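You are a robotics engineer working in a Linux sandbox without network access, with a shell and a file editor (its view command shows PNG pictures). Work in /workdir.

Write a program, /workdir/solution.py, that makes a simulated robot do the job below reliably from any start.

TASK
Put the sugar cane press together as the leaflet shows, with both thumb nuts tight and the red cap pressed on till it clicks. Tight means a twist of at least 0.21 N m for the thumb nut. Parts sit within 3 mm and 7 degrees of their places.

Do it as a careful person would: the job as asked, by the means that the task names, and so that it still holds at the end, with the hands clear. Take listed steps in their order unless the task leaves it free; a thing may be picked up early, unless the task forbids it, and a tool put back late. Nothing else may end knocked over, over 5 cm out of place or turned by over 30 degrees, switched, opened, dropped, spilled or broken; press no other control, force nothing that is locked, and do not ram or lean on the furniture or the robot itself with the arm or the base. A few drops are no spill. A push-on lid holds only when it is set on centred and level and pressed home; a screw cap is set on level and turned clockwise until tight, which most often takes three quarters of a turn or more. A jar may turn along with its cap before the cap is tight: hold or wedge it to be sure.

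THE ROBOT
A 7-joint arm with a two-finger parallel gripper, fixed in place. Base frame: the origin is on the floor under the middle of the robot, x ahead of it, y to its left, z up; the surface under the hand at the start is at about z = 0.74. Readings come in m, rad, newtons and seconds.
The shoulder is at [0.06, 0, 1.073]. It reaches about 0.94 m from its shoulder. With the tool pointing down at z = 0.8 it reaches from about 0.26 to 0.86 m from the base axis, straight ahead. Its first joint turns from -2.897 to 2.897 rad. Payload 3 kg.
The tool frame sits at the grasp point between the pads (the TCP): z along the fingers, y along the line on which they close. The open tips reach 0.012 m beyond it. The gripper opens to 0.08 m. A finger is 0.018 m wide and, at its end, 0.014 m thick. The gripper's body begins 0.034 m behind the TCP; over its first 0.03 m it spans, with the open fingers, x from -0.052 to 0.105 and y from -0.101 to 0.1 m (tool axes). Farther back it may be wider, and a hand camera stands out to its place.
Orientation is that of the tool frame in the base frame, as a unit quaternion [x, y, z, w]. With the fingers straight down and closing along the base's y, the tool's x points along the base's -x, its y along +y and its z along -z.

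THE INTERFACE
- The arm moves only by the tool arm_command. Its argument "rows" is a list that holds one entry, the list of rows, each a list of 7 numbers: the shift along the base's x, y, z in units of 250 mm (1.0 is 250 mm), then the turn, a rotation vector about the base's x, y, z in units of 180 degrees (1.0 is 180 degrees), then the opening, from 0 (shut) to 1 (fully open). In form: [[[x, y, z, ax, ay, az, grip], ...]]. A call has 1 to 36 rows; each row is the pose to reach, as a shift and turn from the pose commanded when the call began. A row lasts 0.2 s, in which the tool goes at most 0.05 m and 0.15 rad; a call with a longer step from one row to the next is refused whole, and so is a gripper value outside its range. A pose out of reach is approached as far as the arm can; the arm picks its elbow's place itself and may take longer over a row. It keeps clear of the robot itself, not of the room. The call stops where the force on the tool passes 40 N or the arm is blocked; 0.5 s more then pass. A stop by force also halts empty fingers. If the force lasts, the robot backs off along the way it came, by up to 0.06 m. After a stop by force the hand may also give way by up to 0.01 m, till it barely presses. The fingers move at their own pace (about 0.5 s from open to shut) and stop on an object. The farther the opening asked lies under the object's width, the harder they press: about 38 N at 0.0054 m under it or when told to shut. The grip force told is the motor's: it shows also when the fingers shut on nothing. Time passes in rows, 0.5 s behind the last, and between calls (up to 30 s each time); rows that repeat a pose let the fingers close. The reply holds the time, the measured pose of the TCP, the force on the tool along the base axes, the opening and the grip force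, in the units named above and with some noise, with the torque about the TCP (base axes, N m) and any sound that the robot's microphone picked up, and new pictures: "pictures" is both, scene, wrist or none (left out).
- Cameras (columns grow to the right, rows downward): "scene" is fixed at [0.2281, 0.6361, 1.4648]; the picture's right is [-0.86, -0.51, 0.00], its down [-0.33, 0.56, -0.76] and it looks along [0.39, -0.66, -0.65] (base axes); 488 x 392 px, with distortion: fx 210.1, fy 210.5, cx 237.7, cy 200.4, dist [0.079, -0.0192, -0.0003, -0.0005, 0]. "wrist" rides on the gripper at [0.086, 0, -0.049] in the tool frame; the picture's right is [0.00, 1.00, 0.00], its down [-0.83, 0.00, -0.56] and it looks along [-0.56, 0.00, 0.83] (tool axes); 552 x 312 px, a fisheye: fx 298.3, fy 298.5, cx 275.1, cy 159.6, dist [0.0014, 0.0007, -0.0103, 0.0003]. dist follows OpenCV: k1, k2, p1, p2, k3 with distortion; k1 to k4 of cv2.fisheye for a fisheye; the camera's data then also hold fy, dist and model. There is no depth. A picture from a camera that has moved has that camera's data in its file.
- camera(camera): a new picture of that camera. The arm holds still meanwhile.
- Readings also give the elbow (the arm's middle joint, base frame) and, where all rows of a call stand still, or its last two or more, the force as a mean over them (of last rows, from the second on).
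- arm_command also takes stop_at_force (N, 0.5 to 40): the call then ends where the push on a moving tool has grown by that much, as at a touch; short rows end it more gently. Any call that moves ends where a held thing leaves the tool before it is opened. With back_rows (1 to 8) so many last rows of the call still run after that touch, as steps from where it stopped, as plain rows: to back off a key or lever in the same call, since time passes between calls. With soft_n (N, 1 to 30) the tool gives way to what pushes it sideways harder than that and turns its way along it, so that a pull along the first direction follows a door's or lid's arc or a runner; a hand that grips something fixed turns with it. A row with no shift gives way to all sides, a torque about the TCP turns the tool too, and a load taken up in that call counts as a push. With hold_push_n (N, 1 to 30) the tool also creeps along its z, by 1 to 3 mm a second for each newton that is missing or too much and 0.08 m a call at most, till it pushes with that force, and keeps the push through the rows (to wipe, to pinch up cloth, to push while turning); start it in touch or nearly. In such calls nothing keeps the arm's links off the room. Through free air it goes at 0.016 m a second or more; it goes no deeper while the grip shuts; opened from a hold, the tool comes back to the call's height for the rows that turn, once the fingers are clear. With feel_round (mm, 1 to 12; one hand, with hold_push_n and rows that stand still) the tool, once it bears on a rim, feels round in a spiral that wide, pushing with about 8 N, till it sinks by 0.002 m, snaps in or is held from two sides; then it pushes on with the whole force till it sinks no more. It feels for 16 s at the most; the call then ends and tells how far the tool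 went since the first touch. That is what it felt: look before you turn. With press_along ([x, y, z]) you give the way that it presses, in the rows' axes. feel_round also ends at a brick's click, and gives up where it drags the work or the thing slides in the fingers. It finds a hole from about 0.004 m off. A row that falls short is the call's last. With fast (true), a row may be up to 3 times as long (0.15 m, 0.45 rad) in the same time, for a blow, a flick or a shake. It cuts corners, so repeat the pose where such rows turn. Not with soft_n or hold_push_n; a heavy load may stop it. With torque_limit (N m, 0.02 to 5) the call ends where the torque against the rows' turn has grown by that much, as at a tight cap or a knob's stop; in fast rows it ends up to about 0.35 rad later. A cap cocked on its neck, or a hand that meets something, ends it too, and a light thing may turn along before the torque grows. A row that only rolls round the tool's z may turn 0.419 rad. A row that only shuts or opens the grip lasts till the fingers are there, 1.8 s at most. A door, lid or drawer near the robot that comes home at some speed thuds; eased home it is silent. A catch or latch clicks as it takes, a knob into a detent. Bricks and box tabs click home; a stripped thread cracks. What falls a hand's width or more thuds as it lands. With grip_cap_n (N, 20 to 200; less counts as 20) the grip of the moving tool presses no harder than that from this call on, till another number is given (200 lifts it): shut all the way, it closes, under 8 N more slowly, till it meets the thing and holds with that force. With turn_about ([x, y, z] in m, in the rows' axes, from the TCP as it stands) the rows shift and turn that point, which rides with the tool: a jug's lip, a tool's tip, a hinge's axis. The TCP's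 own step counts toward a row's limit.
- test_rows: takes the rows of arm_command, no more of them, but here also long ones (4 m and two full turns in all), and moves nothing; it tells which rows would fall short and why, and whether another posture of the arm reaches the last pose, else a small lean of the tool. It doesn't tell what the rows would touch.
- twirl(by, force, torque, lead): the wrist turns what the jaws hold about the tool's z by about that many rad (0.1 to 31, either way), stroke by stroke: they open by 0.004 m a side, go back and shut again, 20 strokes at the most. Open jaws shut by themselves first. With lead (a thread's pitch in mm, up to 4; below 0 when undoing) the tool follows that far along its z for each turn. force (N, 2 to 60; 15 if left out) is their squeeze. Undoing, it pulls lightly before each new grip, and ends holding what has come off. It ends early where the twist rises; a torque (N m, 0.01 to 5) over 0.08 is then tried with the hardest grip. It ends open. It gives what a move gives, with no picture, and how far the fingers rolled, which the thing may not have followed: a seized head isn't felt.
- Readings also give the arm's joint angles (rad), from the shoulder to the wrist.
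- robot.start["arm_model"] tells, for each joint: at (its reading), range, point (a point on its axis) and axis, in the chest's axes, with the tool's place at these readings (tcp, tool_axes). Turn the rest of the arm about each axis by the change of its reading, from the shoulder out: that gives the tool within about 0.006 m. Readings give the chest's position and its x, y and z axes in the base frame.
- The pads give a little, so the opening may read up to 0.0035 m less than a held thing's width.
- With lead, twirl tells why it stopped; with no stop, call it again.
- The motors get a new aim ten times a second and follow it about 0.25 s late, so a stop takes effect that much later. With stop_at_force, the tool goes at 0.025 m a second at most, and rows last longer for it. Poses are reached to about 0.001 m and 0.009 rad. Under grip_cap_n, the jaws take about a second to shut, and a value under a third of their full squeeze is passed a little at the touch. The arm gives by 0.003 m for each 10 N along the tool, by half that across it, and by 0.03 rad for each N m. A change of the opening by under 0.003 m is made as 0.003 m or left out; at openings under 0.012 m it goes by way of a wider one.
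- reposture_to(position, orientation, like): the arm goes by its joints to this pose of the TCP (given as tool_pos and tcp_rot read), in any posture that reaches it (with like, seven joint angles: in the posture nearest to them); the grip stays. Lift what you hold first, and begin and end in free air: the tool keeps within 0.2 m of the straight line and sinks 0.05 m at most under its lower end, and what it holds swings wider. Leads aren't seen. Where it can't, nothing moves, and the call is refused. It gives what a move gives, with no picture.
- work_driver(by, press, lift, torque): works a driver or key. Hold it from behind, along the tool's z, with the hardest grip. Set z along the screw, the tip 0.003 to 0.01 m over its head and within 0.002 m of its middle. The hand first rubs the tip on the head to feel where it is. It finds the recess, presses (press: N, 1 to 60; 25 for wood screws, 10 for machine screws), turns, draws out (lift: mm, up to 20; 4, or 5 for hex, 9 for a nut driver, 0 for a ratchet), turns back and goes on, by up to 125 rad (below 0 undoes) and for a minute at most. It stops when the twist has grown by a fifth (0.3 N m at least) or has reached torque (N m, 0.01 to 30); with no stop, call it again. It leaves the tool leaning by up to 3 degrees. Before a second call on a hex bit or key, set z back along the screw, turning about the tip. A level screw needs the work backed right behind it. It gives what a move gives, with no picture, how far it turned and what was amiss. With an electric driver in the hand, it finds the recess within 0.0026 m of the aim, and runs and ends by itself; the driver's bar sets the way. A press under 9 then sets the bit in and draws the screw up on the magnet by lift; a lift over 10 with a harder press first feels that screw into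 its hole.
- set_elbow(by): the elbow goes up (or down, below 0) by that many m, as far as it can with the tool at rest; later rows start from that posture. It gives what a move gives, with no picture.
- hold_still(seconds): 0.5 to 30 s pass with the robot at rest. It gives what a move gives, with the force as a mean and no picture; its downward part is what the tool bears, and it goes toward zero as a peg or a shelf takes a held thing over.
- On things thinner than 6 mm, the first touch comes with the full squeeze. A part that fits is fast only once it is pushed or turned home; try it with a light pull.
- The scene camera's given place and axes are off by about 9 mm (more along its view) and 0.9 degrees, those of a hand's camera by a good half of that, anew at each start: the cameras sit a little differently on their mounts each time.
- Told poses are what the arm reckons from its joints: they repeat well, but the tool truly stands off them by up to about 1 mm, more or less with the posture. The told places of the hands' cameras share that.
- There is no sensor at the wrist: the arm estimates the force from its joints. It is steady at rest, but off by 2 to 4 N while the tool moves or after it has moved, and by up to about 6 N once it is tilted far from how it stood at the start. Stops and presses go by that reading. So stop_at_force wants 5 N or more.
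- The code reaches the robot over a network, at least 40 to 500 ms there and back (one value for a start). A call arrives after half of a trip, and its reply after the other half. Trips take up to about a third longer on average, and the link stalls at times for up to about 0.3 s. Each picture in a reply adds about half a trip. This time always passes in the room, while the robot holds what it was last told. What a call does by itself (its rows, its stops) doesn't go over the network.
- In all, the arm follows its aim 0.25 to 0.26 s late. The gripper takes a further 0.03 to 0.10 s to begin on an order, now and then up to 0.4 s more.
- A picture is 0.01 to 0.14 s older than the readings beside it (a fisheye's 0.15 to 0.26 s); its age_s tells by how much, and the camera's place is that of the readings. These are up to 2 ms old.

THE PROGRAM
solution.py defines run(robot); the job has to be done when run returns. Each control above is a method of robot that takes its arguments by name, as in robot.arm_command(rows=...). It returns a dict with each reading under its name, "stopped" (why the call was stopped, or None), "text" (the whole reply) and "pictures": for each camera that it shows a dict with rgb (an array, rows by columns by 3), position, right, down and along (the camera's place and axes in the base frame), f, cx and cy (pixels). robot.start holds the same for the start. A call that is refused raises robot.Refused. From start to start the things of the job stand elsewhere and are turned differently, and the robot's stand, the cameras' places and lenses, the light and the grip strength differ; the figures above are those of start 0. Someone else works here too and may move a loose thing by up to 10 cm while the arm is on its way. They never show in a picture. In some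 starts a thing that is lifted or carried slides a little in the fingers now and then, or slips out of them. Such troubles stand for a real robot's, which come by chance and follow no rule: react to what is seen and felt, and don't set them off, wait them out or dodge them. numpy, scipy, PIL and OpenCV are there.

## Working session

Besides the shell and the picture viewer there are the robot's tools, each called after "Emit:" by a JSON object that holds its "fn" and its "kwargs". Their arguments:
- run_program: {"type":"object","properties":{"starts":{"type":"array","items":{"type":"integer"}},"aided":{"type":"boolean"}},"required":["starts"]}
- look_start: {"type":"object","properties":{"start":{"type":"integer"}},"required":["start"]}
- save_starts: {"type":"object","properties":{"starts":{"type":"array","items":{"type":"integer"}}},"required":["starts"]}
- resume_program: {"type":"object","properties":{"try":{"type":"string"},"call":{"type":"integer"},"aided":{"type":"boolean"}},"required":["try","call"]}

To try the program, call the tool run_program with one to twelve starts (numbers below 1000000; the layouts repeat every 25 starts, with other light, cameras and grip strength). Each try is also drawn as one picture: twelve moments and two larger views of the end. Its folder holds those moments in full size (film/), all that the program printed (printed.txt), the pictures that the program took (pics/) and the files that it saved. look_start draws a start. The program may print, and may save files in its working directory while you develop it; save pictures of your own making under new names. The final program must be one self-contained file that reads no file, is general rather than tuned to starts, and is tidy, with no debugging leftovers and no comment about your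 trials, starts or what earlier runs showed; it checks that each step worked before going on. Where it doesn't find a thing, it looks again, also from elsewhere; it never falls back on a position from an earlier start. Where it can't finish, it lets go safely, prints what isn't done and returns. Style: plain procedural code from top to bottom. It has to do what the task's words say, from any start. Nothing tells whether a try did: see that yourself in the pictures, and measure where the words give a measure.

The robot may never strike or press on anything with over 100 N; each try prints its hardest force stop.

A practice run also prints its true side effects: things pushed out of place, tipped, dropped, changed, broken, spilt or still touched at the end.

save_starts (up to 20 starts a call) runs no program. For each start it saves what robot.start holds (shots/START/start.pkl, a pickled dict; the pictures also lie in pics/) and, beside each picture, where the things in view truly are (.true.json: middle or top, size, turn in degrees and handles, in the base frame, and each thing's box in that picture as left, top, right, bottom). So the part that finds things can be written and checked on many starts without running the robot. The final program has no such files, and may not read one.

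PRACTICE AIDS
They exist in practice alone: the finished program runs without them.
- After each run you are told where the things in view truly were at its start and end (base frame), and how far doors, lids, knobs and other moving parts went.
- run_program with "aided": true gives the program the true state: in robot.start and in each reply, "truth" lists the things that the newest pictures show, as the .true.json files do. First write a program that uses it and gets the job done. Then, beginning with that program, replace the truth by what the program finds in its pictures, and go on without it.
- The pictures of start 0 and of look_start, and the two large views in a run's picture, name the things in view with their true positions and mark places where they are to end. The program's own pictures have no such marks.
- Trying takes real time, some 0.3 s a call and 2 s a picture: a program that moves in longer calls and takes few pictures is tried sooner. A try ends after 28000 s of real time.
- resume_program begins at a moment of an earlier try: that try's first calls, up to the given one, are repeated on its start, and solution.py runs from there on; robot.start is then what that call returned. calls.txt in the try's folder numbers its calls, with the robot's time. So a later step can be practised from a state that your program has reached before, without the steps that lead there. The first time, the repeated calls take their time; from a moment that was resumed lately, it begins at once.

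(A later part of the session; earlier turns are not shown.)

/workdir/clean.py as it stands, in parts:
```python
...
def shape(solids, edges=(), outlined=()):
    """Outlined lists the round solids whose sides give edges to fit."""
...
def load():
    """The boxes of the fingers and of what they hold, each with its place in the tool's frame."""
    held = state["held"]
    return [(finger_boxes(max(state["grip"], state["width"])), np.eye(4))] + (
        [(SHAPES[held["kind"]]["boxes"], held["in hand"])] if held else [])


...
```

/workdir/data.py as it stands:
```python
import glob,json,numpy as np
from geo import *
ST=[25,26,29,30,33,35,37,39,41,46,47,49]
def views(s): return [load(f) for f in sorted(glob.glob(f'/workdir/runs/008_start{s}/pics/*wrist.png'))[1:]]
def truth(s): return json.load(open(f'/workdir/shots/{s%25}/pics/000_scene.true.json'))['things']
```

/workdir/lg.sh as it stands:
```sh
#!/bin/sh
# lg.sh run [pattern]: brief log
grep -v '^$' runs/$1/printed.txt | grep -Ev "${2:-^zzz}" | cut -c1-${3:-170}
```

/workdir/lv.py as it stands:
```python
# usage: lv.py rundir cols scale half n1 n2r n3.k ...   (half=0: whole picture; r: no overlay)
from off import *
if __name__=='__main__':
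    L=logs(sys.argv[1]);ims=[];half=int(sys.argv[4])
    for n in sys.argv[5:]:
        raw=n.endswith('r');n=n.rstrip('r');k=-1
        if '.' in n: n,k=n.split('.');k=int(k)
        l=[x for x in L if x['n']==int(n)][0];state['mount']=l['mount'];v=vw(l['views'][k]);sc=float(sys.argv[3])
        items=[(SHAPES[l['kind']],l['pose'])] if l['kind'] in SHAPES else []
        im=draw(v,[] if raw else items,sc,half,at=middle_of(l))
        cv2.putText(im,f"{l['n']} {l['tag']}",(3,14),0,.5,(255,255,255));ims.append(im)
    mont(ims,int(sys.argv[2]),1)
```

Emit:
{"fn": "run_program", "kwargs": {"starts": [1,5,7,8,9,11,13,15], "aided": true}}

```text
start 1: the program ran to its end; ended at 381 s after 155 calls; force stops 0; side effects: none; picture: runs/027_start1/film.png
truly, at the start (base frame, m): cane press base middle [0.452, 0.397, 0.807], turned -162.0 degrees; brass bush middle [0.633, 0.566, 0.75], turned 89.0 degrees; short roller middle [0.326, 0.566, 0.798], turned -54.0 degrees; spacer sleeve middle [0.24, 0.592, 0.776], turned 157.0 degrees; gear wheel middle [0.661, 0.257, 0.752], turned -169.0 degrees; brass bush middle [0.299, 0.717, 0.75], turned -2.0 degrees; drive roller middle [0.581, 0.523, 0.811], turned -8.0 degrees; spacer sleeve middle [0.489, 0.61, 0.776], turned -58.0 degrees; gear wheel middle [0.77, 0.094, 0.752], turned -152.0 degrees; top plate middle [0.606, 0.164, 0.746], turned -25.0 degrees; crank middle [0.765, 0.396, 0.771], turned 24.0 degrees; thumb nut middle [0.646, 0.437, 0.747], turned -98.0 degrees; thumb nut middle [0.765, 0.217, 0.747], turned -29.0 degrees; spindle cap middle [0.767, 0.294, 0.748], turned 110.0 degrees
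truly, at the end (base frame, m): cane press base middle [0.452, 0.397, 0.807], turned -162.0 degrees; brass bush middle [0.554, 0.556, 0.75], turned -144.0 degrees; short roller middle [0.326, 0.566, 0.798], turned -54.0 degrees; spacer sleeve middle [0.24, 0.592, 0.776], turned 157.0 degrees; gear wheel middle [0.661, 0.257, 0.752], turned -169.0 degrees; brass bush middle [0.479, 0.391, 0.767], turned 125.0 degrees; drive roller middle [0.219, 0.446, 0.811], turned 30.0 degrees; spacer sleeve middle [0.489, 0.61, 0.776], turned -58.0 degrees; gear wheel middle [0.77, 0.094, 0.752], turned -152.0 degrees; top plate middle [0.606, 0.164, 0.746], turned -25.0 degrees; crank middle [0.765, 0.396, 0.771], turned 24.0 degrees; thumb nut middle [0.646, 0.437, 0.747], turned -98.0 degrees; thumb nut middle [0.765, 0.217, 0.747], turned -29.0 degrees; spindle cap middle [0.767, 0.294, 0.748], turned 110.0 degrees; cane press leaflet middle [0.713, 0.685, 0.873], turned -45.0 degrees; roller holder middle [0.428, 0.704, 0.753], turned -45.0 degrees
sh w 27.2 lean 0 0.83 F 44 at [-0.5  0.1 22.6]
DROP bush [517.8 528.2  12.5] up 1.00 yaw -50
Setback: dropped
  forget bush [517.8 528.2  12.5] up 1.00 yaw -50 w 80.0
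24 232 base base 0.78 d [-0.1  0.3] -0.16
25 232 stock base cpu 1 missing [] bush 0.81 [554.6 556.3   8.5] up -1.00 yaw 180
26 240 located bush 0.62/0.64 d [-0.3  0.3] 0 up -1.0
Setback: there is no way to take the bush
27 268 stock base cpu 0 missing [] 
28 272 located bush 0.68/0.67 d [-0.   0.2] 0 up -1.0
Setback: there is no way to take the bush
29 298 stock base cpu 0 missing [] 
30 302 located bush 0.69/0.70 d [-0.1  0.5] 0 up -1.0
Setback: there is no way to take the bush
31 328 stock base cpu 0 missing [] 
32 332 located bush 0.68/0.68 d [-0.1  0.1] 0 up -1.0
Setback: there is no way to take the bush
33 361 stock base cpu 0 missing [] 
34 365 located bush 0.64/0.64 d [-0.   0.6] 0 up -1.0
Setback: there is no way to take the bush
Not done: bush, short roller, drive roller, sleeve, sleeve
END 381 cpu 167
real 837

start 5: the program ran to its end; ended at 310 s after 136 calls; force stops 0; side effects: none; picture: runs/027_start5/film.png
truly, at the start (base frame, m): cane press base middle [0.581, -0.285, 0.807], turned -146.0 degrees; brass bush middle [0.833, -0.024, 0.75], turned -79.0 degrees; short roller middle [0.722, -0.357, 0.798], turned -105.0 degrees; spacer sleeve middle [0.949, -0.091, 0.776], turned 169.0 degrees; gear wheel middle [0.532, -0.7, 0.752], turned -10.0 degrees; brass bush middle [0.529, -0.12, 0.75], turned -48.0 degrees; drive roller middle [0.541, -0.05, 0.811], turned 34.0 degrees; spacer sleeve middle [0.698, 0.0, 0.776], turned -77.0 degrees; gear wheel middle [0.393, -0.555, 0.752], turned -34.0 degrees; top plate middle [0.344, -0.445, 0.746], turned -136.0 degrees; crank middle [0.597, -0.484, 0.771], turned -128.0 degrees; thumb nut middle [0.459, -0.464, 0.747], turned -19.0 degrees; thumb nut middle [0.377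, -0.298, 0.747], turned -103.0 degrees; spindle cap middle [0.425, -0.623, 0.748], turned 84.0 degrees
truly, at the end (base frame, m): cane press base middle [0.581, -0.285, 0.807], turned -146.0 degrees; brass bush middle [0.881, -0.024, 0.75], turned -98.0 degrees; short roller middle [0.722, -0.357, 0.798], turned -105.0 degrees; spacer sleeve middle [0.949, -0.091, 0.776], turned 169.0 degrees; gear wheel middle [0.532, -0.7, 0.752], turned -10.0 degrees; brass bush middle [0.609, -0.283, 0.767], turned -63.0 degrees; drive roller middle [0.541, -0.05, 0.811], turned 34.0 degrees; spacer sleeve middle [0.698, 0.0, 0.776], turned -77.0 degrees; gear wheel middle [0.393, -0.555, 0.752], turned -34.0 degrees; top plate middle [0.344, -0.445, 0.746], turned -136.0 degrees; crank middle [0.597, -0.484, 0.771], turned -128.0 degrees; thumb nut middle [0.459, -0.464, 0.747], turned -19.0 degrees; thumb nut middle [0.377, -0.298, 0.747], turned -103.0 degrees; spindle cap middle [0.425, -0.623, 0.748], turned 84.0 degrees; roller holder middle [0.845, -0.216, 0.753], turned -135.0 degrees
ed bush 0.90/0.90 d [0.  0.1] 0
17 190 gripped bush w 26.9 lean 0 0.85 F 34 at [-0.1 -0.  22.7]
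DROP bush [833.7 -23.4  12.5] up 1.00 yaw 0
Setback: dropped
  forget bush [833.7 -23.4  12.5] up 1.00 yaw 0 w 79.9
18 207 stock base cpu 1 missing [] bush 0.80 [881.5 -23.7   8.5] up -1.00 yaw 180
19 212 located bush 0.85/0.85 d [0.5 0. ] 0 up -1.0
Setback: there is no way to take the bush
20 230 stock base cpu 0 missing [] 
21 234 located bush 0.86/0.86 d [ 0.2 -0.1] 0 up -1.0
Setback: there is no way to take the bush
22 252 stock base cpu 0 missing [] 
23 256 located bush 0.84/0.84 d [ 0.5 -0.2] 0 up -1.0
Setback: there is no way to take the bush
24 276 stock base cpu 0 missing [] 
25 280 located bush 0.86/0.85 d [ 0.5 -0.2] 0 up -1.0
Setback: there is no way to take the bush
26 298 stock base cpu 0 missing [] 
27 302 located bush 0.83/0.83 d [ 0.3 -0.1] 0 up -1.0
Setback: there is no way to take the bush
Not done: bush, short roller, drive roller, sleeve, sleeve
END 309 cpu 95
real 701

start 7: the program ran to its end; ended at 504 s after 249 calls; force stops 0; side effects: none; picture: runs/027_start7/film.png
truly, at the start (base frame, m): cane press base middle [0.501, 0.19, 0.807], turned -82.0 degrees; brass bush middle [0.597, 0.412, 0.75], turned -28.0 degrees; short roller middle [0.779, 0.303, 0.798], turned 180.0 degrees; spacer sleeve middle [0.682, 0.262, 0.776], turned -159.0 degrees; gear wheel middle [0.615, -0.093, 0.752], turned 146.0 degrees; brass bush middle [0.487, 0.424, 0.75], turned -21.0 degrees; drive roller middle [0.664, 0.494, 0.811], turned 104.0 degrees; spacer sleeve middle [0.606, 0.526, 0.776], turned 7.0 degrees; gear wheel middle [0.757, -0.231, 0.752], turned -69.0 degrees; top plate middle [0.487, -0.183, 0.746], turned -178.0 degrees; crank middle [0.746, -0.105, 0.771], turned 176.0 degrees; thumb nut middle [0.802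, 0.184, 0.747], turned -151.0 degrees; thumb nut middle [0.649, -0.181, 0.747], turned 136.0 degrees; spindle cap middle [0.781, -0.156, 0.748], turned -120.0 degrees
truly, at the end (base frame, m): cane press base middle [0.501, 0.19, 0.807], turned -82.0 degrees; short roller middle [0.511, 0.216, 0.82], turned -171.0 degrees; spacer sleeve middle [0.503, 0.272, 0.806], turned -151.0 degrees; gear wheel middle [0.615, -0.093, 0.752], turned 146.0 degrees; drive roller middle [0.519, 0.169, 0.833], turned 114.0 degrees; spacer sleeve middle [0.526, 0.114, 0.806], turned -25.0 degrees; gear wheel middle [0.757, -0.231, 0.752], turned -69.0 degrees; top plate middle [0.487, -0.183, 0.746], turned -178.0 degrees; crank middle [0.746, -0.105, 0.771], turned 176.0 degrees; thumb nut middle [0.802, 0.184, 0.747], turned -151.0 degrees; thumb nut middle [0.649, -0.181, 0.747], turned 136.0 degrees; spindle cap middle [0.781, -0.156, 0.748], turned -120.0 degrees; cane press leaflet middle [0.94, 0.203, 0.873], turned -89.0 degrees
base 0.84 d [-0.   0.1] -0.03
59 425 check sleeve bush - bush - shor 0.85 driv - slee 0.76
60 429 located sleeve 0.72/0.72 d [0.3 0.5] 0
61 433 located sleeve 0.79/0.82 d [-0.  0.] 0
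62 441 gripped sleeve w 21.1 lean -0 0.69 F 42 at [ 0.2  0.4 73.1]
DROP sleeve [606.8 524.1  36. ] up 1.00 yaw 0
Setback: dropped
  forget sleeve [606.8 524.1  36. ] up 1.00 yaw 0 w 79.2
63 461 base base 0.75 d [0.9 0.1] -0.12
64 461 stock base cpu 1 missing [] sleeve 0.75 [606.6 523.6  36. ] up 1.00 yaw 0
65 468 located sleeve 0.71/0.71 d [ 0. -0.] 0
66 472 located sleeve 0.79/0.84 d [ 0.  -0.2] 0
67 483 gripped sleeve w 21.1 lean -0 0.56 F 42 at [ 0.5  0.1 72.8]
68 488 held sleeve 0.64 d [-0.1  0.   0.1] rot [ 0.   0.3 -0. ]  
69 488 base base 0.76 d [-1.1 -0.1] 0.18
70 495 down sleeve True from [ 79.7   0.3 138.6] to [79.5  0.4 30.1] lean -1
71 501 base base 0.82 d [ 0.  -0.1] 0.02
72 501 check sleeve bush - bush - shor 0.74 driv 0.63 slee 0.85 slee 0.77
The press is together.
END 504 cpu 103
real 976

start 8: the program ran to its end; ended at 837 s after 395 calls; force stops 0; side effects: none; picture: runs/027_start8/film.png
truly, at the start (base frame, m): cane press base middle [0.654, 0.172, 0.807], turned 13.0 degrees; brass bush middle [0.82, 0.25, 0.75], turned 165.0 degrees; short roller middle [0.488, 0.464, 0.798], turned 19.0 degrees; spacer sleeve middle [0.554, 0.428, 0.776], turned -134.0 degrees; gear wheel middle [0.563, 0.009, 0.752], turned 3.0 degrees; brass bush middle [0.473, 0.255, 0.75], turned 163.0 degrees; drive roller middle [0.702, 0.477, 0.811], turned 137.0 degrees; spacer sleeve middle [0.697, 0.639, 0.776], turned 16.0 degrees; gear wheel middle [0.764, -0.086, 0.752], turned -18.0 degrees; top plate middle [0.569, -0.143, 0.746], turned -131.0 degrees; crank middle [0.86, -0.058, 0.771], turned 86.0 degrees; thumb nut middle [0.826, 0.12, 0.747], turned -64.0 degrees; thumb nut middle [0.684, -0.015, 0.747], turned 67.0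 degrees; spindle cap middle [0.819, -0.162, 0.748], turned -117.0 degrees
truly, at the end (base frame, m): cane press base middle [0.654, 0.172, 0.807], turned 13.0 degrees; brass bush middle [0.675, 0.191, 0.775], turned -71.0 degrees; short roller middle [0.627, 0.18, 0.82], turned -77.0 degrees; spacer sleeve middle [0.554, 0.428, 0.776], turned -134.0 degrees; gear wheel middle [0.563, 0.009, 0.752], turned 3.0 degrees; drive roller middle [0.652, 0.351, 0.811], turned -150.0 degrees; spacer sleeve middle [0.693, 0.642, 0.776], turned 15.0 degrees; gear wheel middle [0.764, -0.086, 0.752], turned -18.0 degrees; top plate middle [0.569, -0.143, 0.746], turned -131.0 degrees; crank middle [0.86, -0.058, 0.771], turned 86.0 degrees; thumb nut middle [0.826, 0.12, 0.747], turned -64.0 degrees; thumb nut middle [0.684, -0.015, 0.747], turned 67.0 degrees; spindle cap middle [0.819, -0.162, 0.748], turned -117.0 degrees; cane press leaflet middle [0.973, 0.231, 0.873], turned -89.0 degrees; roller holder middle [0.804, 0.446, 0.753], turned -92.0 degrees
 3 missing ['bush']  DOUBT bush 0.29 0.18 [ 989.  -205.6   14. ] up 0.00 yaw -59; bush 0.26 0.18 [ 987.5 -223.9   14. ] up 0.00 yaw 56
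69 657 stock base cpu 2 missing ['bush']  DOUBT bush 0.32 0.19 [1002.3 -227.2   14. ] up 0.00 yaw 59; bush 0.31 0.18 [1004.2 -205.2   14. ] up 0.00 yaw -13
70 674 absent bush bush 0.31
Setback: no bush is in sight
71 696 base base 0.71 d [-0.5  0. ] -0.03
72 696 stock base cpu 0 missing ['bush']  DOUBT bush 0.02 0.01 [650. 386.  14.] up 0.00 yaw 90
73 715 base base 0.61 d [0.2 0.1] 0.08
74 715 stock base cpu 0 missing ['bush'] 
75 795 base base 0.65 d [ 0.2 -0.1] -0.07
76 795 stock base cpu 2 missing ['bush']  DOUBT bush 0.33 0.21 [ 973.1 -204.1   14. ] up 0.00 yaw -25; bush 0.31 0.21 [ 992.4 -230.9   14. ] up 0.00 yaw -125
77 818 stock base cpu 2 missing ['bush']  DOUBT bush 0.30 0.18 [1005.9 -236.3   14. ] up 0.00 yaw -111
78 834 absent bush bush 0.28
Setback: no bush is in sight
Not done: bush, drive roller, sleeve, sleeve
END 837 cpu 142
real 1301

start 9: the program ran to its end; ended at 305 s after 123 calls; force stops 0; side effects: none; picture: runs/027_start9/film.png
truly, at the start (base frame, m): cane press base middle [0.636, 0.1, 0.807], turned -90.0 degrees; brass bush middle [0.464, 0.109, 0.75], turned 127.0 degrees; short roller middle [0.688, 0.498, 0.798], turned -43.0 degrees; spacer sleeve middle [0.619, 0.25, 0.776], turned -179.0 degrees; gear wheel middle [0.517, -0.034, 0.752], turned 84.0 degrees; brass bush middle [0.767, 0.039, 0.75], turned -164.0 degrees; drive roller middle [0.785, 0.191, 0.811], turned 24.0 degrees; spacer sleeve middle [0.489, 0.289, 0.776], turned -96.0 degrees; gear wheel middle [0.768, -0.04, 0.752], turned -88.0 degrees; top plate middle [0.46, -0.173, 0.746], turned 29.0 degrees; crank middle [0.612, -0.182, 0.771], turned 124.0 degrees; thumb nut middle [0.73, -0.22, 0.747], turned 168.0 degrees; thumb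 nut middle [0.86, -0.136, 0.747], turned 165.0 degrees; spindle cap middle [0.579, -0.347, 0.748], turned 58.0 degrees
truly, at the end (base frame, m): cane press base middle [0.636, 0.1, 0.807], turned -90.0 degrees; brass bush middle [0.65, 0.124, 0.767], turned 136.0 degrees; short roller middle [0.688, 0.498, 0.798], turned -43.0 degrees; spacer sleeve middle [0.619, 0.25, 0.776], turned -179.0 degrees; gear wheel middle [0.517, -0.034, 0.752], turned 84.0 degrees; brass bush middle [0.804, 0.02, 0.75], turned -64.0 degrees; drive roller middle [0.785, 0.191, 0.811], turned 24.0 degrees; spacer sleeve middle [0.489, 0.289, 0.776], turned -96.0 degrees; gear wheel middle [0.768, -0.04, 0.752], turned -88.0 degrees; top plate middle [0.46, -0.173, 0.746], turned 29.0 degrees; crank middle [0.612, -0.182, 0.771], turned 124.0 degrees; thumb nut middle [0.73, -0.22, 0.747], turned 168.0 degrees; thumb nut middle [0.86, -0.136, 0.747], turned 165.0 degrees; spindle cap middle [0.579, -0.347, 0.748], turned 58.0 degrees; cane press leaflet middle [0.935, 0.122, 0.873], turned -91.0 degrees; roller holder middle [0.75, 0.345, 0.753], turned -90.0 degrees
gripped bush w 27.2 lean -0 0.87 F 36 at [ 0.2  0.4 22.5]
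DROP bush [766.5  38.4  12.5] up 1.00 yaw 0
Setback: dropped
  forget bush [766.5  38.4  12.5] up 1.00 yaw 0 w 80.0
13 164 base base 0.82 d [ 0.2 -0.3] 0.18
14 164 stock base cpu 1 missing [] bush 0.72 [803.4  20.    8.5] up -1.00 yaw 180
15 172 located bush 0.66/0.67 d [ 0.3 -0.1] 0 up -1.0
Setback: there is no way to take the bush
16 197 stock base cpu 0 missing [] 
17 202 located bush 0.68/0.68 d [0.1 0.1] 0 up -1.0
Setback: there is no way to take the bush
18 227 stock base cpu 0 missing [] 
19 231 located bush 0.74/0.74 d [0.1 0. ] 0 up -1.0
Setback: there is no way to take the bush
20 255 stock base cpu 0 missing [] 
21 260 located bush 0.67/0.67 d [-0.   0.2] 0 up -1.0
Setback: there is no way to take the bush
22 284 stock base cpu 0 missing [] 
23 288 located bush 0.70/0.72 d [0.2 0.3] 0 up -1.0
Setback: there is no way to take the bush
Not done: bush, short roller, drive roller, sleeve, sleeve
END 305 cpu 141
real 705

start 11: the program ran to its end; ended at 685 s after 331 calls; force stops 0; side effects: none; picture: runs/027_start11/film.png
truly, at the start (base frame, m): cane press base middle [0.67, 0.02, 0.807], turned 1.0 degrees; brass bush middle [0.578, 0.446, 0.75], turned 166.0 degrees; short roller middle [0.545, 0.207, 0.798], turned -140.0 degrees; spacer sleeve middle [0.73, 0.169, 0.776], turned 151.0 degrees; gear wheel middle [0.472, -0.105, 0.752], turned -136.0 degrees; brass bush middle [0.515, 0.297, 0.75], turned -112.0 degrees; drive roller middle [0.626, 0.287, 0.811], turned -59.0 degrees; spacer sleeve middle [0.655, 0.17, 0.776], turned 26.0 degrees; gear wheel middle [0.45, 0.118, 0.752], turned 126.0 degrees; top plate middle [0.626, -0.156, 0.746], turned 175.0 degrees; crank middle [0.82, -0.161, 0.771], turned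 -7.0 degrees; thumb nut middle [0.554, -0.276, 0.747], turned -144.0 degrees; thumb nut middle [0.779, -0.245, 0.747], turned 113.0 degrees; spindle cap middle [0.629, -0.252, 0.748], turned -32.0 degrees
truly, at the end (base frame, m): cane press base middle [0.67, 0.02, 0.807], turned 1.0 degrees; short roller middle [0.645, 0.034, 0.82], turned -179.0 degrees; spacer sleeve middle [0.749, 0.036, 0.806], turned 92.0 degrees; gear wheel middle [0.472, -0.105, 0.752], turned -136.0 degrees; drive roller middle [0.694, 0.035, 0.833], turned -164.0 degrees; spacer sleeve middle [0.59, 0.032, 0.806], turned 92.0 degrees; gear wheel middle [0.45, 0.118, 0.752], turned 126.0 degrees; top plate middle [0.626, -0.156, 0.746], turned 175.0 degrees; crank middle [0.82, -0.161, 0.771], turned -7.0 degrees; thumb nut middle [0.554, -0.276, 0.747], turned -144.0 degrees; thumb nut middle [0.779, -0.245, 0.747], turned 113.0 degrees; spindle cap middle [0.629, -0.252, 0.748], turned -32.0 degrees; cane press leaflet middle [0.941, 0.134, 0.873], turned -90.0 degrees; roller holder middle [0.75, 0.345, 0.753], turned -90.0 degrees
 ] up 1.00 yaw 0
Setback: dropped
  forget sleeve [729.4 170.5  36. ] up 1.00 yaw 0 w 80.1
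82 603 stock base cpu 2 missing [] sleeve 0.80 [769.4 154.2  11. ] up 0.00 yaw 151
83 609 located sleeve 0.85/0.85 d [-0.1  0.9] 0 up 0.0
84 618 located sleeve 0.58/0.87 d [-0.8 -1.5] -0 up 0.0
85 625 gripped sleeve w 21.3 lean 35 0.67 F 35 at [49.4  0.3 41.2]
86 639 held sleeve 0.56 d [-0.   0.1  0.2] rot [-0.   0.3  0. ]  
87 645 set down sleeve [610.7 220.6  36. ] up 1.00 yaw -60 tilt 5 lean -50
88 651 located sleeve 0.74/0.73 d [-0.9 -0.4] -0
89 655 located sleeve 0.67/0.80 d [-0.1  0.5] 0
90 664 gripped sleeve w 21.3 lean 0 0.49 F 35 at [-0.1  0.3 73. ]
91 668 held sleeve 0.66 d [-0.1 -0.  -0. ] rot [ 0.  -0.5 -0. ]  
92 668 base base 0.82 d [0.9 0.7] 0.09
93 676 down sleeve True from [ 79.9   0.5 138.8] to [80.   0.3 30. ] lean 0
94 682 base base 0.75 d [-0.1 -0.1] -0.03
95 682 check sleeve bush - bush - shor 0.70 driv 0.62 slee - slee 0.68
The press is together.
END 684 cpu 114
real 1173

start 13: the program ran to its end; ended at 1169 s after 597 calls; force stops 0; side effects: none; picture: runs/027_start13/film.png
truly, at the start (base frame, m): cane press base middle [0.499, 0.133, 0.807], turned -4.0 degrees; brass bush middle [0.677, 0.085, 0.75], turned -148.0 degrees; short roller middle [0.664, 0.292, 0.798], turned -132.0 degrees; spacer sleeve middle [0.686, 0.484, 0.776], turned 45.0 degrees; gear wheel middle [0.761, -0.301, 0.752], turned 35.0 degrees; brass bush middle [0.557, 0.346, 0.75], turned 12.0 degrees; drive roller middle [0.752, 0.203, 0.811], turned -97.0 degrees; spacer sleeve middle [0.451, 0.31, 0.776], turned 65.0 degrees; gear wheel middle [0.691, -0.179, 0.752], turned -86.0 degrees; top plate middle [0.585, -0.139, 0.746], turned -90.0 degrees; crank middle [0.731, -0.008, 0.771], turned 161.0 degrees; thumb nut middle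 [0.486, -0.035, 0.747], turned -126.0 degrees; thumb nut middle [0.724, -0.081, 0.747], turned -68.0 degrees; spindle cap middle [0.642, -0.066, 0.748], turned 130.0 degrees
truly, at the end (base frame, m): cane press base middle [0.499, 0.133, 0.807], turned -4.0 degrees; brass bush middle [0.525, 0.145, 0.767], turned -107.0 degrees; short roller middle [0.475, 0.149, 0.82], turned -94.0 degrees; spacer sleeve middle [0.686, 0.484, 0.776], turned 45.0 degrees; gear wheel middle [0.761, -0.301, 0.752], turned 35.0 degrees; drive roller middle [0.827, 0.203, 0.788], turned -91.0 degrees; spacer sleeve middle [0.451, 0.31, 0.776], turned 65.0 degrees; gear wheel middle [0.691, -0.179, 0.752], turned -86.0 degrees; top plate middle [0.585, -0.139, 0.746], turned -90.0 degrees; crank middle [0.731, -0.008, 0.771], turned 161.0 degrees; thumb nut middle [0.486, -0.035, 0.747], turned -126.0 degrees; thumb nut middle [0.724, -0.081, 0.747], turned -68.0 degrees; spindle cap middle [0.642, -0.066, 0.748], turned 130.0 degrees; roller holder middle [0.75, 0.345, 0.753], turned -90.0 degrees; cane press leaflet middle [0.937, 0.125, 0.873], turned -91.0 degrees
0.64 d [ 0.5 -0.3] 0.06
86 1040 stock base cpu 1 missing ['drive roller']  DOUBT drive roller 0.19 0.16 [804.7 191.5  48.8] up 1.00 yaw -35; drive roller 0.24 0.16 [784.1 175.3  48.8] up 1.00 yaw -4; drive roller 0.11 0.06 [651.3 -68.4  48.8] up 1.00 yaw -3
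87 1112 base base 0.62 d [-1.   0.4] -0.07
88 1112 stock base cpu 5 missing ['drive roller']  DOUBT drive roller 0.24 0.21 [807.  196.2  48.8] up 1.00 yaw 17; drive roller 0.28 0.17 [833.5 209.5  48.8] up 1.00 yaw 9; drive roller 0.12 0.10 [686.8   2.2  48.8] up 1.00 yaw 3
89 1133 stock base cpu 1 missing ['drive roller']  DOUBT drive roller 0.23 0.21 [798.1 201.2  48.8] up 1.00 yaw 13; drive roller 0.17 0.14 [693.1  14.7  48.8] up 1.00 yaw 10; drive roller 0.05 0.03 [640.7 301.8  48.8] up 1.00 yaw -2
90 1149 base base 0.63 d [ 0.6 -0.3] 0.11
91 1149 stock base cpu 1 missing ['drive roller'] 
92 1167 absent drive roller driv 0.13
Setback: no drive roller is in sight
Not done: drive roller, sleeve, sleeve
END 1169 cpu 187
real 1698

start 15: the program ran to its end; ended at 1709 s after 833 calls; force stops 0; side effects: cp sleeve0 on the floor; picture: runs/027_start15/film.png
truly, at the start (base frame, m): cane press base middle [0.636, 0.05, 0.807], turned -90.0 degrees; brass bush middle [0.526, 0.252, 0.75], turned 151.0 degrees; short roller middle [0.714, 0.423, 0.798], turned 85.0 degrees; spacer sleeve middle [0.503, 0.064, 0.776], turned 159.0 degrees; gear wheel middle [0.772, 0.03, 0.752], turned -125.0 degrees; brass bush middle [0.513, 0.006, 0.75], turned -167.0 degrees; drive roller middle [0.572, 0.446, 0.811], turned -144.0 degrees; spacer sleeve middle [0.601, 0.257, 0.776], turned -174.0 degrees; gear wheel middle [0.616, -0.433, 0.752], turned -146.0 degrees; top plate middle [0.372, -0.059, 0.746], turned -138.0 degrees; crank middle [0.784, -0.173, 0.771], turned 17.0 degrees; thumb nut middle [0.743, -0.324, 0.747], turned 31.0 degrees; thumb nut middle [0.592, -0.121, 0.747], turned -114.0 degrees; spindle cap middle [0.771, -0.06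, 0.748], turned -59.0 degrees
truly, at the end (base frame, m): cane press base middle [0.636, 0.05, 0.807], turned -90.0 degrees; short roller middle [0.65, 0.074, 0.82], turned 90.0 degrees; gear wheel middle [0.772, 0.03, 0.752], turned -125.0 degrees; drive roller middle [0.649, 0.026, 0.833], turned -165.0 degrees; spacer sleeve middle [0.65, 0.13, 0.806], turned 170.0 degrees; gear wheel middle [0.616, -0.433, 0.752], turned -146.0 degrees; top plate middle [0.372, -0.059, 0.746], turned -138.0 degrees; crank middle [0.784, -0.173, 0.771], turned 17.0 degrees; thumb nut middle [0.743, -0.324, 0.747], turned 31.0 degrees; thumb nut middle [0.592, -0.121, 0.747], turned -114.0 degrees; spindle cap middle [0.771, -0.06, 0.748], turned -59.0 degrees; cane press leaflet middle [0.939, 0.08, 0.873], turned -90.0 degrees
157 1650 stock base cpu 0 missing ['sleeve']  DOUBT sleeve 0.20 0.15 [947.3 627.   36. ] up 1.00 yaw 0; sleeve 0.17 0.12 [916.7 643.   36. ] up 1.00 yaw 0; sleeve 0.13 0.08 [878.4 663.4  36. ] up 1.00 yaw 0; sleeve 0.14 0.08 [964.9 571.9  36. ] up 1.00 yaw 0
158 1665 absent sleeve slee 0.16
Setback: no sleeve is in sight
  * joints [ 1.3  0.7 -1.4  2.   0.8  1.1  0.8]
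159 1685 base base 0.78 d [-0.  -0.3] 0.04
160 1685 stock base cpu 2 missing ['sleeve']  DOUBT sleeve 0.40 0.30 [843.5 -43.2  36. ] up 1.00 yaw 0; sleeve 0.23 0.14 [623.5  12.5  25. ] up 0.00 yaw 153; sleeve 0.22 0.13 [690.6  85.5  25. ] up 0.00 yaw 65; sleeve 0.23 0.13 [703.2 -19.9  25. ] up 0.00 yaw 62
161 1701 stock base cpu 2 missing [] sleeve 0.39 [627.6 -87.5  36. ] up 1.00 yaw 0
162 1706 located sleeve 0.10/0.10 d [-0.1  1.6] 0
  forget sleeve [627.6 -87.5  36. ] up 1.00 yaw 0 w 79.9
Setback: the sleeve is not where it was
  * joints [ 1.   0.6 -1.3  2.   0.7  1.  -0.5]
Not done: sleeve
END 1709 cpu 270
real 2390
```

```bash
cd /workdir; for s in 7 11 13 15; do echo "== $s"; ./lg.sh 027_start$s 'twirl|base base 0.[5-9]|located [a-z ]* 0.[5-9]./0.[5-9]|check|gripped.*lean -?[01] |down.*lean -?[01]$|held [a-z ]*0.[5-9].*\]  $|dropped|forget|^1 |missing \[.[a-z]|joints' 130 | head -40; done
```

```text
== 7
DROP bush [597.9 410.2  12.5] up 1.00 yaw 0
14 166 stock base cpu 1 missing [] bush 0.81 [597.9 409.5  12.5] up 1.00 yaw 0
  * 219 out of reach, approached as far as the arm can row 4 (row 4: the arm is stretched; short by 0.012 m and 0.0 rad)
DROP short roller [779.9 302.1  47.8] up 1.00 yaw -0
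26 234 stock base cpu 5 missing [] short roller 0.70 [781.5 302.7  47.8] up 1.00 yaw -4
  * 298 out of reach, approached as far as the arm can row 4 (row 4: the arm is stretched; short by 0.022 m and 0.0 rad)
DROP drive roller [664.8 492.4  48.8] up 1.00 yaw 16
38 312 stock base cpu 1 missing [] drive roller 0.67 [669.3 493.   48.8] up 1.00 yaw 11
DROP sleeve [683.  260.7  36. ] up 1.00 yaw 0
51 388 stock base cpu 1 missing [] sleeve 0.74 [683.5 260.7  36. ] up 1.00 yaw 0
DROP sleeve [606.8 524.1  36. ] up 1.00 yaw 0
64 461 stock base cpu 1 missing [] sleeve 0.75 [606.6 523.6  36. ] up 1.00 yaw 0
The press is together.
END 504 cpu 103
real 976
== 11
DROP bush [577.3 447.8  12.5] up 1.00 yaw 0
13 177 stock base cpu 2 missing [] bush 0.73 [594.5 463.7  14. ] up 0.00 yaw 44
16 202 gripped bush w 27.0 lean -20 0.57 F 35 at [-16.    0.5  17.7]
18 215 set down bush [548.5 520.   12.5] up 1.00 yaw -30 tilt 20 lean 50
DROP short roller [544.4 207.8  47.8] up 1.00 yaw -50
31 293 stock base cpu 3 missing [] short roller 0.64 [544.6 206.9  47.8] up 1.00 yaw -43
DROP drive roller [625.9 288.2  48.8] up 1.00 yaw 30
43 364 stock base cpu 1 missing [] drive roller 0.62 [628.5 291.4  48.8] up 1.00 yaw 27
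47 393 held drive roller 0.61 d [-0.   0.2  0.9] rot [-0.  -1.3  0. ] SLID 
  * 413 the tool went since the first touch [0.0037, -0.0004, -0.0153]
  * stop 413 stopped in row 3: it sank and bears again, or is held from two sides; the commanded pose i [698.   35.5 136.8]
DROP sleeve [653.6 171.   36. ] up 1.00 yaw 0
60 461 stock base cpu 2 missing [] sleeve 0.78 [701.8 194.4  11. ] up 0.00 yaw 26
64 490 held sleeve 0.43 d [0.2 0.1 0.7] rot [ 0.   5.4 -0. ]  WIDE
67 512 located sleeve 0.44/0.72 d [ 0.3 -0.7] 1 up 0.0
68 523 gripped sleeve w 21.0 lean 35 0.81 F 35 at [49.1  0.3 40.7]
70 540 set down sleeve [573.8 355.1  36. ] up 1.00 yaw 120 tilt 5 lean -51
DROP sleeve [729.4 170.5  36. ] up 1.00 yaw 0
82 603 stock base cpu 2 missing [] sleeve 0.80 [769.4 154.2  11. ] up 0.00 yaw 151
85 625 gripped sleeve w 21.3 lean 35 0.67 F 35 at [49.4  0.3 41.2]
87 645 set down sleeve [610.7 220.6  36. ] up 1.00 yaw -60 tilt 5 lean -50
The press is together.
END 684 cpu 114
real 1173
== 13
11 131 located bush 0.41/0.00 d [0.9 0.2] 0
Setback: the bush is not where it was
12 146 stock base cpu 1 missing [] bush 0.72 [720.6  57.5  12.5] up 1.00 yaw 0
DROP bush [720.   58.7  12.5] up 1.00 yaw 0
16 189 stock base cpu 2 missing [] bush 0.80 [720.1  57.9  12.5] up 1.00 yaw 0
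DROP short roller [665.5 290.7  47.8] up 1.00 yaw -41
29 257 stock base cpu 6 missing [] short roller 0.55 [667.5 293.6  47.8] up 1.00 yaw -33
DROP drive roller [751.8 203.7  48.8] up 1.00 yaw -2
52 506 absent drive roller driv 0.12
Setback: no drive roller is in sight
62 670 absent drive roller driv 0.11
Setback: no drive roller is in sight
72 836 absent drive roller driv 0.11
Setback: no drive roller is in sight
82 1000 absent drive roller driv 0.13
Setback: no drive roller is in sight
92 1167 absent drive roller driv 0.13
Setback: no drive roller is in sight
Not done: drive roller, sleeve, sleeve
END 1169 cpu 187
real 1698
== 15
DROP bush [525.1 252.3  12.5] up 1.00 yaw 0
13 162 stock base cpu 1 missing [] bush 0.69 [544.7 265.2  14. ] up 0.00 yaw 34
17 193 held bush 0.48 d [-0.5  0.1  0.6] rot [-0.   3.7 -0. ] SLID WIDE
18 199 set down bush [472.3 312.4  14. ] up 0.00 yaw 120 tilt 90 lean -4
20 209 located bush 0.41/0.17 d [0.3 1.4] -0 up 0.0
Setback: the bush is not where it was
21 225 stock base cpu 2 missing [] bush 0.81 [476.2 315.3  14. ] up 0.00 yaw 120
  * 237 out of reach, approached as far as the arm can row 11 (row 11: joint 1, 7 at its end (1 is at the shoulder); short by 0.00
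Setback: a move fell short (None)
23 258 stock base cpu 0 missing [] 
26 277 gripped bush w 26.3 lean -25 0.74 F 22 at [-15.5   0.5  18.4]
27 287 held bush 0.70 d [-0.1 -0.   2.2] rot [ 0.   1.4 -0. ] SLID 
28 295 set down bush [470.7 315.3  12.5] up 1.00 yaw -60 tilt 15 lean 48
DROP short roller [713.8 423.2  47.8] up 1.00 yaw -7
40 356 stock base cpu 2 missing [] short roller 0.64 [714.1 422.1  47.8] up 1.00 yaw -6
DROP drive roller [571.6 446.4  48.8] up 1.00 yaw 36
52 427 stock base cpu 1 missing [] drive roller 0.60 [571.9 445.4  48.8] up 1.00 yaw 14
DROP sleeve [503.2  64.7  36. ] up 1.00 yaw 0
  * 485 heard thud, thud
67 516 stock base cpu 1 missing [] sleeve 0.44 [602.  257.6  36. ] up 1.00 yaw 0
68 523 located sleeve 0.00/0.00 d [0.2 0.3] 0
Setback: the sleeve is not where it was
73 585 stock base cpu 1 missing [] sleeve 0.49 [610.8 -62.   36. ] up 1.00 yaw 0
74 590 located sleeve 0.24/0.24 d [-3.1  1.5] 0
Setback: the sleeve is not where it was
81 662 stock base cpu 1 missing [] sleeve 0.39 [618.9 -95.1  36. ] up 1.00 yaw 0
82 666 located sleeve 0.07/0.08 d [ 0.6 -2.5] 0
Setback: the sleeve is not where it was
94 849 stock base cpu 1 missing [] sleeve 0.36 [621.  -88.9  36. ] up 1.00 yaw 0
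95 853 located sleeve 0.07/0.07 d [-0.8  0.4] 0
Setback: the sleeve is not where it was
119 1109 absent sleeve slee 0.17
Setback: no sleeve is in sight
122 1146 stock base cpu 2 missing [] sleeve 0.46 [628.2 -88.   36. ] up 1.00 yaw 0
123 1152 located sleeve 0.12/0.13 d [-0.2 -2.9] 0
Setback: the sleeve is not where it was
128 1205 stock base cpu 1 missing [] sleeve 0.39 [626.8 -81.9  36. ] up 1.00 yaw 0
129 1210 located sleeve 0.12/0.11 d [0.5 0.4] 0
Setback: the sleeve is not where it was
144 1438 absent sleeve slee 0.14
```

```bash
cd /workdir && for s in 8 1; do echo "== $s"; ./lg.sh 027_start$s 'twirl|base base 0.[5-9]|located [a-z ]* 0.[5-9]./0.[5-9]|down.*lean -?[01]$|held [a-z ]*0.[5-9].*\]  $|dropped|^1 |missing \[.[a-z]|joints' 150 | head -34; done
```

```text
== 8
4 122 gripped bush w 26.6 lean -0 0.83 F 30 at [-0.1 -0.1 23. ]
9 135 check bush bush 0.83
11 151 located bush 0.43/0.03 d [ 1.4 -1.4] 0
  forget bush [820.2 250.   12.5] up 1.00 yaw 0 w 79.4
Setback: the bush is not where it was
12 172 stock base cpu 2 missing [] bush 0.79 [773.3 274.9  12.5] up 1.00 yaw 0
15 189 gripped bush w 26.6 lean 0 0.60 F 31 at [-0.2 -0.  22.9]
DROP bush [773.3 275.2  12.5] up 1.00 yaw 0
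  forget bush [773.3 275.2  12.5] up 1.00 yaw 0 w 79.9
16 205 stock base cpu 2 missing [] bush 0.39 [780.6 275.6  14. ] up 0.00 yaw -34
17 210 located bush 0.37/0.36 d [ 20.6 -15. ] 169 up 0.0
Setback: there is no way to take the bush
18 225 stock base cpu 0 missing [] 
19 229 located bush 0.34/0.32 d [-1.9 -0.6] -7 up 0.0
20 235 located bush 0.28/0.20 d [ 2.5 -6.6] -7 up 0.0
  forget bush [782.1 276.9  14. ] up 0.00 yaw 129 w 79.9
Setback: the bush is not where it was
21 250 stock base cpu 2 missing [] bush 0.45 [784.7 274.9  12.5] up 1.00 yaw 0
22 255 located bush 0.34/0.34 d [-0.3 -0.8] 0
23 258 located bush 0.31/0.30 d [0.2 0.8] 0
24 265 gripped bush w 26.9 lean -0 0.30 F 30 at [ 0.4 -0.2 23.1]
25 274 held bush 0.29 d [-0.2  0.  -0.3] rot [ 0.  -0.6 -0. ]  
28 280 held bush 0.27 d [-0.1 -0.  -0.5] rot [-0.   0.4  0. ]  
  * 294 the tool went since the first touch [-0.0003, -0.0011, 0.0]
  * stop 294 stopped in row 3: it sank and bears again, or is held from two sides; the commanded pose i [674.5 189.7  44.8]
33 300 check bush bush 0.75 bush 0.36
36 321 gripped short roller w 7.9 lean 0 0.75 F 32 at [ -0.5  -0.4 109. ]
DROP short roller [487.1 464.4  47.8] up 1.00 yaw 21
  forget short roller [487.1 464.4  47.8] up 1.00 yaw 21 w 79.9
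37 341 stock base cpu 4 missing [] short roller 0.64 [492.9 466.   47.8] up 1.00 yaw 23
40 365 gripped short roller w 8.2 lean 0 0.82 F 32 at [ -0.7  -0.2 108. ]
45 383 check short roller bush - bush - shor 0.70
48 401 gripped drive roller w 8.2 lean 0 0.73 F 31 at [ -0.6  -0.1 114.5]
  * 403 out of reach, approached as far as the arm can row 2 (row 2: the arm is stretched; short by 0.013 m and 0.0 rad)
== 1
4 114 gripped bush w 26.6 lean 0 0.84 F 44 at [-0.3  0.1 22.2]
9 129 check bush bush 0.83
13 159 gripped drive roller w 8.0 lean -0 0.81 F 44 at [  0.7   0.2 114.5]
18 189 gripped bush w 26.4 lean -10 0.89 F 45 at [ 2.5  0.1 27.5]
20 198 set down bush [518.5 526.7  12.5] up 1.00 yaw -50 tilt 0 lean -10
23 212 gripped bush w 27.2 lean 0 0.83 F 44 at [-0.5  0.1 22.6]
DROP bush [517.8 528.2  12.5] up 1.00 yaw -50
  forget bush [517.8 528.2  12.5] up 1.00 yaw -50 w 80.0
25 232 stock base cpu 1 missing [] bush 0.81 [554.6 556.3   8.5] up -1.00 yaw 180
Setback: there is no way to take the bush
27 268 stock base cpu 0 missing [] 
Setback: there is no way to take the bush
29 298 stock base cpu 0 missing [] 
Setback: there is no way to take the bush
31 328 stock base cpu 0 missing [] 
Setback: there is no way to take the bush
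33 361 stock base cpu 0 missing [] 
Setback: there is no way to take the bush
Not done: bush, short roller, drive roller, sleeve, sleeve
END 381 cpu 167
real 837
```

```bash
cd /workdir && ./lg.sh 027_start13 | grep -A3 "DROP drive" | cut -c1-200; python lv.py 027_start13 3 1 0 41.0r 41.1r 41.2r && cp pics/m.png pics/m1.png && python lv.py 027_start8 4 3 190 17r 19r 22r 23r 24r 25r 33r 33 && python - <<'E'
import cv2,numpy as np
a=cv2.imread('/workdir/pics/m1.png');b=cv2.imread('/workdir/pics/m.png');w=max(a.shape[1],b.shape[1])
cv2.imwrite('/workdir/pics/m.png',np.vstack([np.pad(x,((0,0),(0,w-x.shape[1]),(0,0))) for x in (a,b)]))
E
```

```text
DROP drive roller [751.8 203.7  48.8] up 1.00 yaw -2
Setback: dropped
  forget drive roller [751.8 203.7  48.8] up 1.00 yaw -2 w 80.0
41 326 stock base cpu 1 missing ['drive roller']  DOUBT drive roller 0.25 0.23 [802.3 201.4  48.8] up 1.00 yaw 8; drive roller 0.25 0.17 [831.8 197.9  48.8] up 1.00 yaw 6
```

View /workdir/pics/m.png

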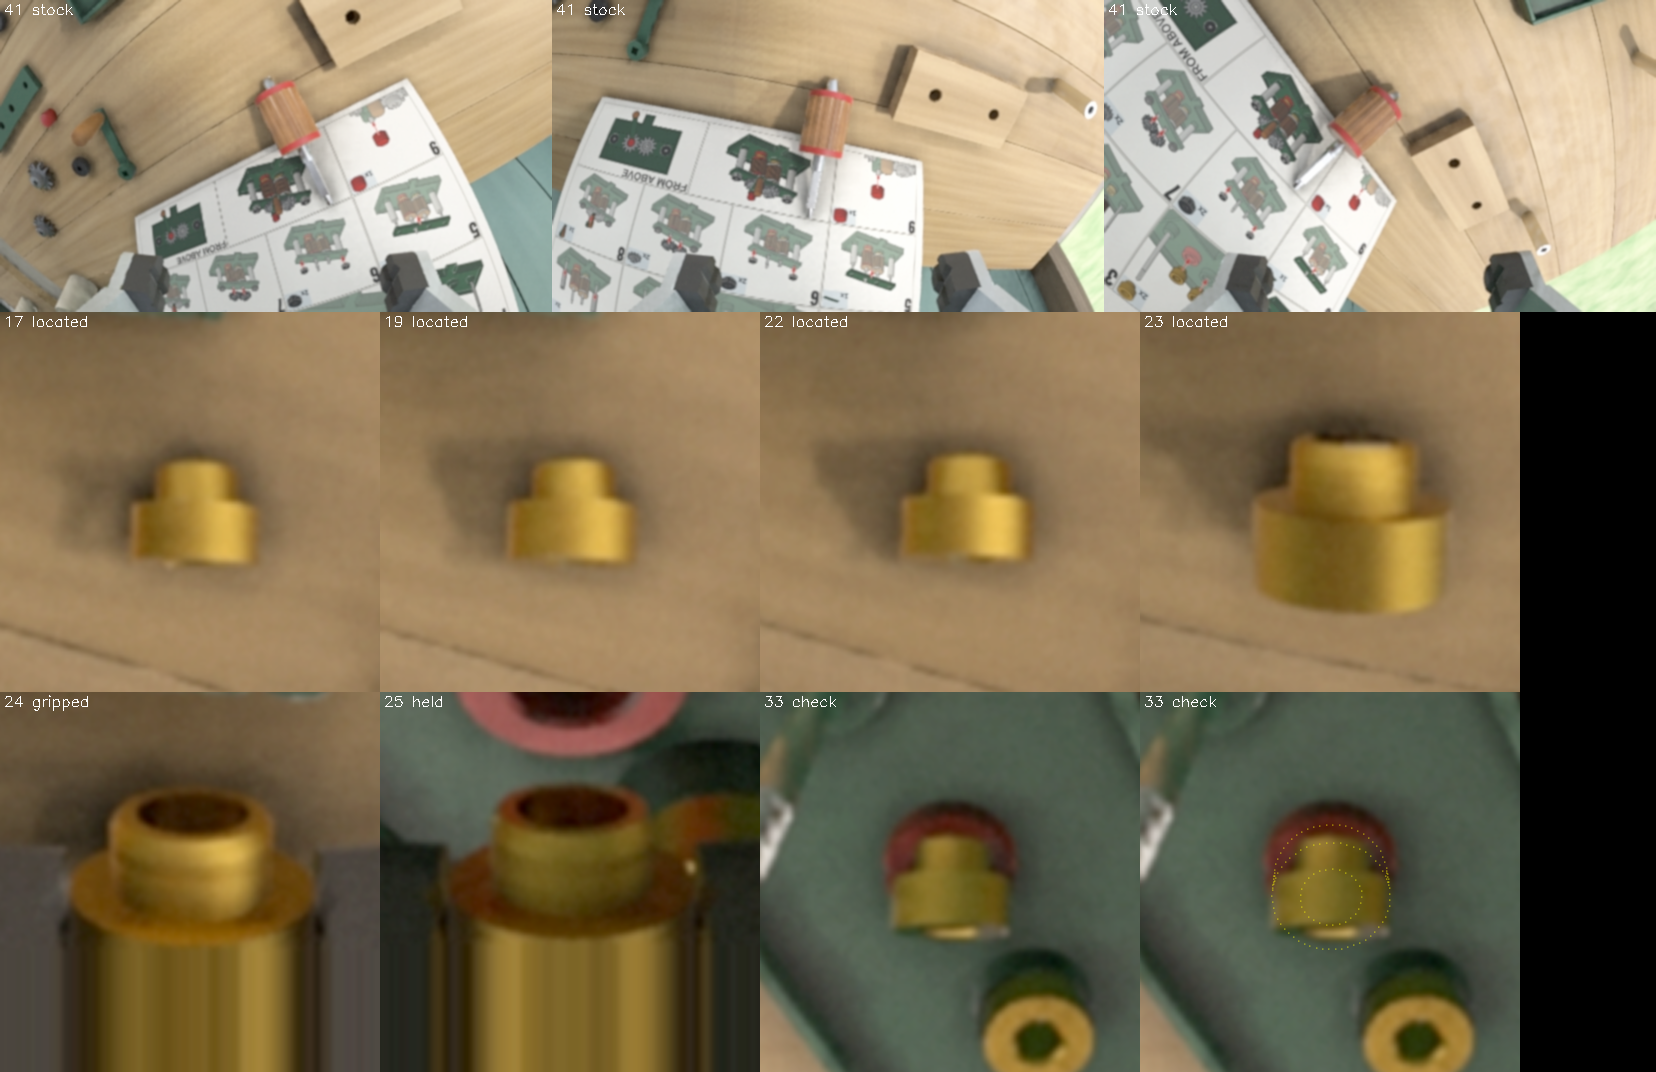

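```bash
cd /workdir && ls runs/027_start13/pics | tail -4; python - <<'E'
import json,glob
f=sorted(glob.glob('/workdir/runs/027_start13/pics/*wrist*.json'))
print(f[-2:]); d=json.load(open(f[-1])); print(str(d)[:600])
d=json.load(open('/workdir/shots/0/pics/000_scene.true.json')); print(d.keys()); print([t for t in d['things'] if 'short' in t['name']])
E
grep -c true runs/027_start13/printed.txt; cat t3.py
```

```text
648_wrist.json
648_wrist.png
650_wrist.json
650_wrist.png
['/workdir/runs/027_start13/pics/648_wrist.json', '/workdir/runs/027_start13/pics/650_wrist.json']
{'position': [0.5891, 0.0986, 0.9989], 'right': [-0.568, -0.8231, 0.0048], 'down': [-0.6789, 0.4718, 0.5626], 'along': [-0.4652, 0.3163, -0.8268], 'f': 298.3, 'cx': 275.1, 'cy': 159.6, 'fy': 298.5, 'dist': [0.0014, 0.0007, -0.0103, 0.0003], 'model': 'fisheye', 'age_s': 0.196}
dict_keys(['time_s', 'things'])
[{'name': 'short roller', 'centre': [0.811, 0.319, 0.761], 'size': [0.044, 0.044, 0.116], 'yaw': 112.0, 'tilt': 90, 'foot_top_z': [0.736, 0.787], 'box': [139, 230, 167, 243]}]
0
# detector check: old survey sets + first 'stock' of logged runs
from off import *
import data,clean
from t2 import LEAF,HOLD
cal=pickle.load(open('cal.pkl','rb'))
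def one(st):
    if isinstance(st,int):
        state['mount'],b=cal[st];V=[mkview(p) for p in data.views(st)];learn_wood(V[-4:],b);n=st
    else:
        l=logs(st)[0];enter(l);V=[vw(w) for w in l['views']];b=state['base']['pose'];n=int(st.split('start')[1])
    t0=time.time();T=[(k.replace('lying ',''),P) for k,P in map(tpose,truth(n))]
    state['things']=[dict(kind='base',pose=b)];area=area_of(V,b[:2,3],.64);out=[]
    for kind in COUNTS:
        S=sightings(area,kind,3+2*COUNTS[kind]);TT=[carry(P,SHAPES[k]['middle'])[:2] for k,P in T if k==kind];good=[];bad=[]
        for x in S:
            if clashes(x,good): continue
            d=min([np.linalg.norm(middle_of(x)[:2]-t) for t in TT]+[9])
            ok=(not good) if kind in('leaflet','holder') else d<(.008 if "roller" not in kind else .03) and len(good)<COUNTS[kind]
            if 'roller' in kind: x['red']=redness(x,views_of(middle_of(x),V,4))
            (good if ok else bad).append(x)
        f=lambda x:(x['score'],x['agree'],x['pose'][2,2],st if isinstance(st,int) else st[4:],middle_of(x)[:2],x.get('red'))
        out.append((COUNTS[kind],list(map(f,good)),list(map(f,bad))));state['things']+=good
    return st,out,time.time()-t0
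if __name__=='__main__':
    from multiprocessing import Pool
    cv2.setNumThreads(1)
    R=Pool(int(__import__("os").environ.get("NP",2))).map(one,[int(a) if a.isdigit() else a for a in sys.argv[1:]]);pickle.dump(R,open('t3.pkl','wb'));print([round(r[2]) for r in R])
    for i,kind in enumerate(COUNTS):
        G=[g for st,o,_ in R for g in o[i][1]];B=[g for st,o,_ in R for g in o[i][2]]
        print(kind,'missed',[st for st,o,_ in R if len(o[i][1])<o[i][0]],'notup',[g[3] for g in G if g[2]<.9],[round(g[5],2) for g in G if g[5] is not None] or '')
        print('  T',' '.join('%.2f/%.2f:%s'%(g[0],g[1],g[3]) for g in sorted(G,key=lambda g:g[0])[:4]),' F',' '.join('%.2f/%.2f:%s%s%s'%(g[0],g[1],g[3],'' if g[2]>.9 else 'L',np.round(g[4],2)) for g in sorted(B,key=lambda g:-g[0])[:3]))
```

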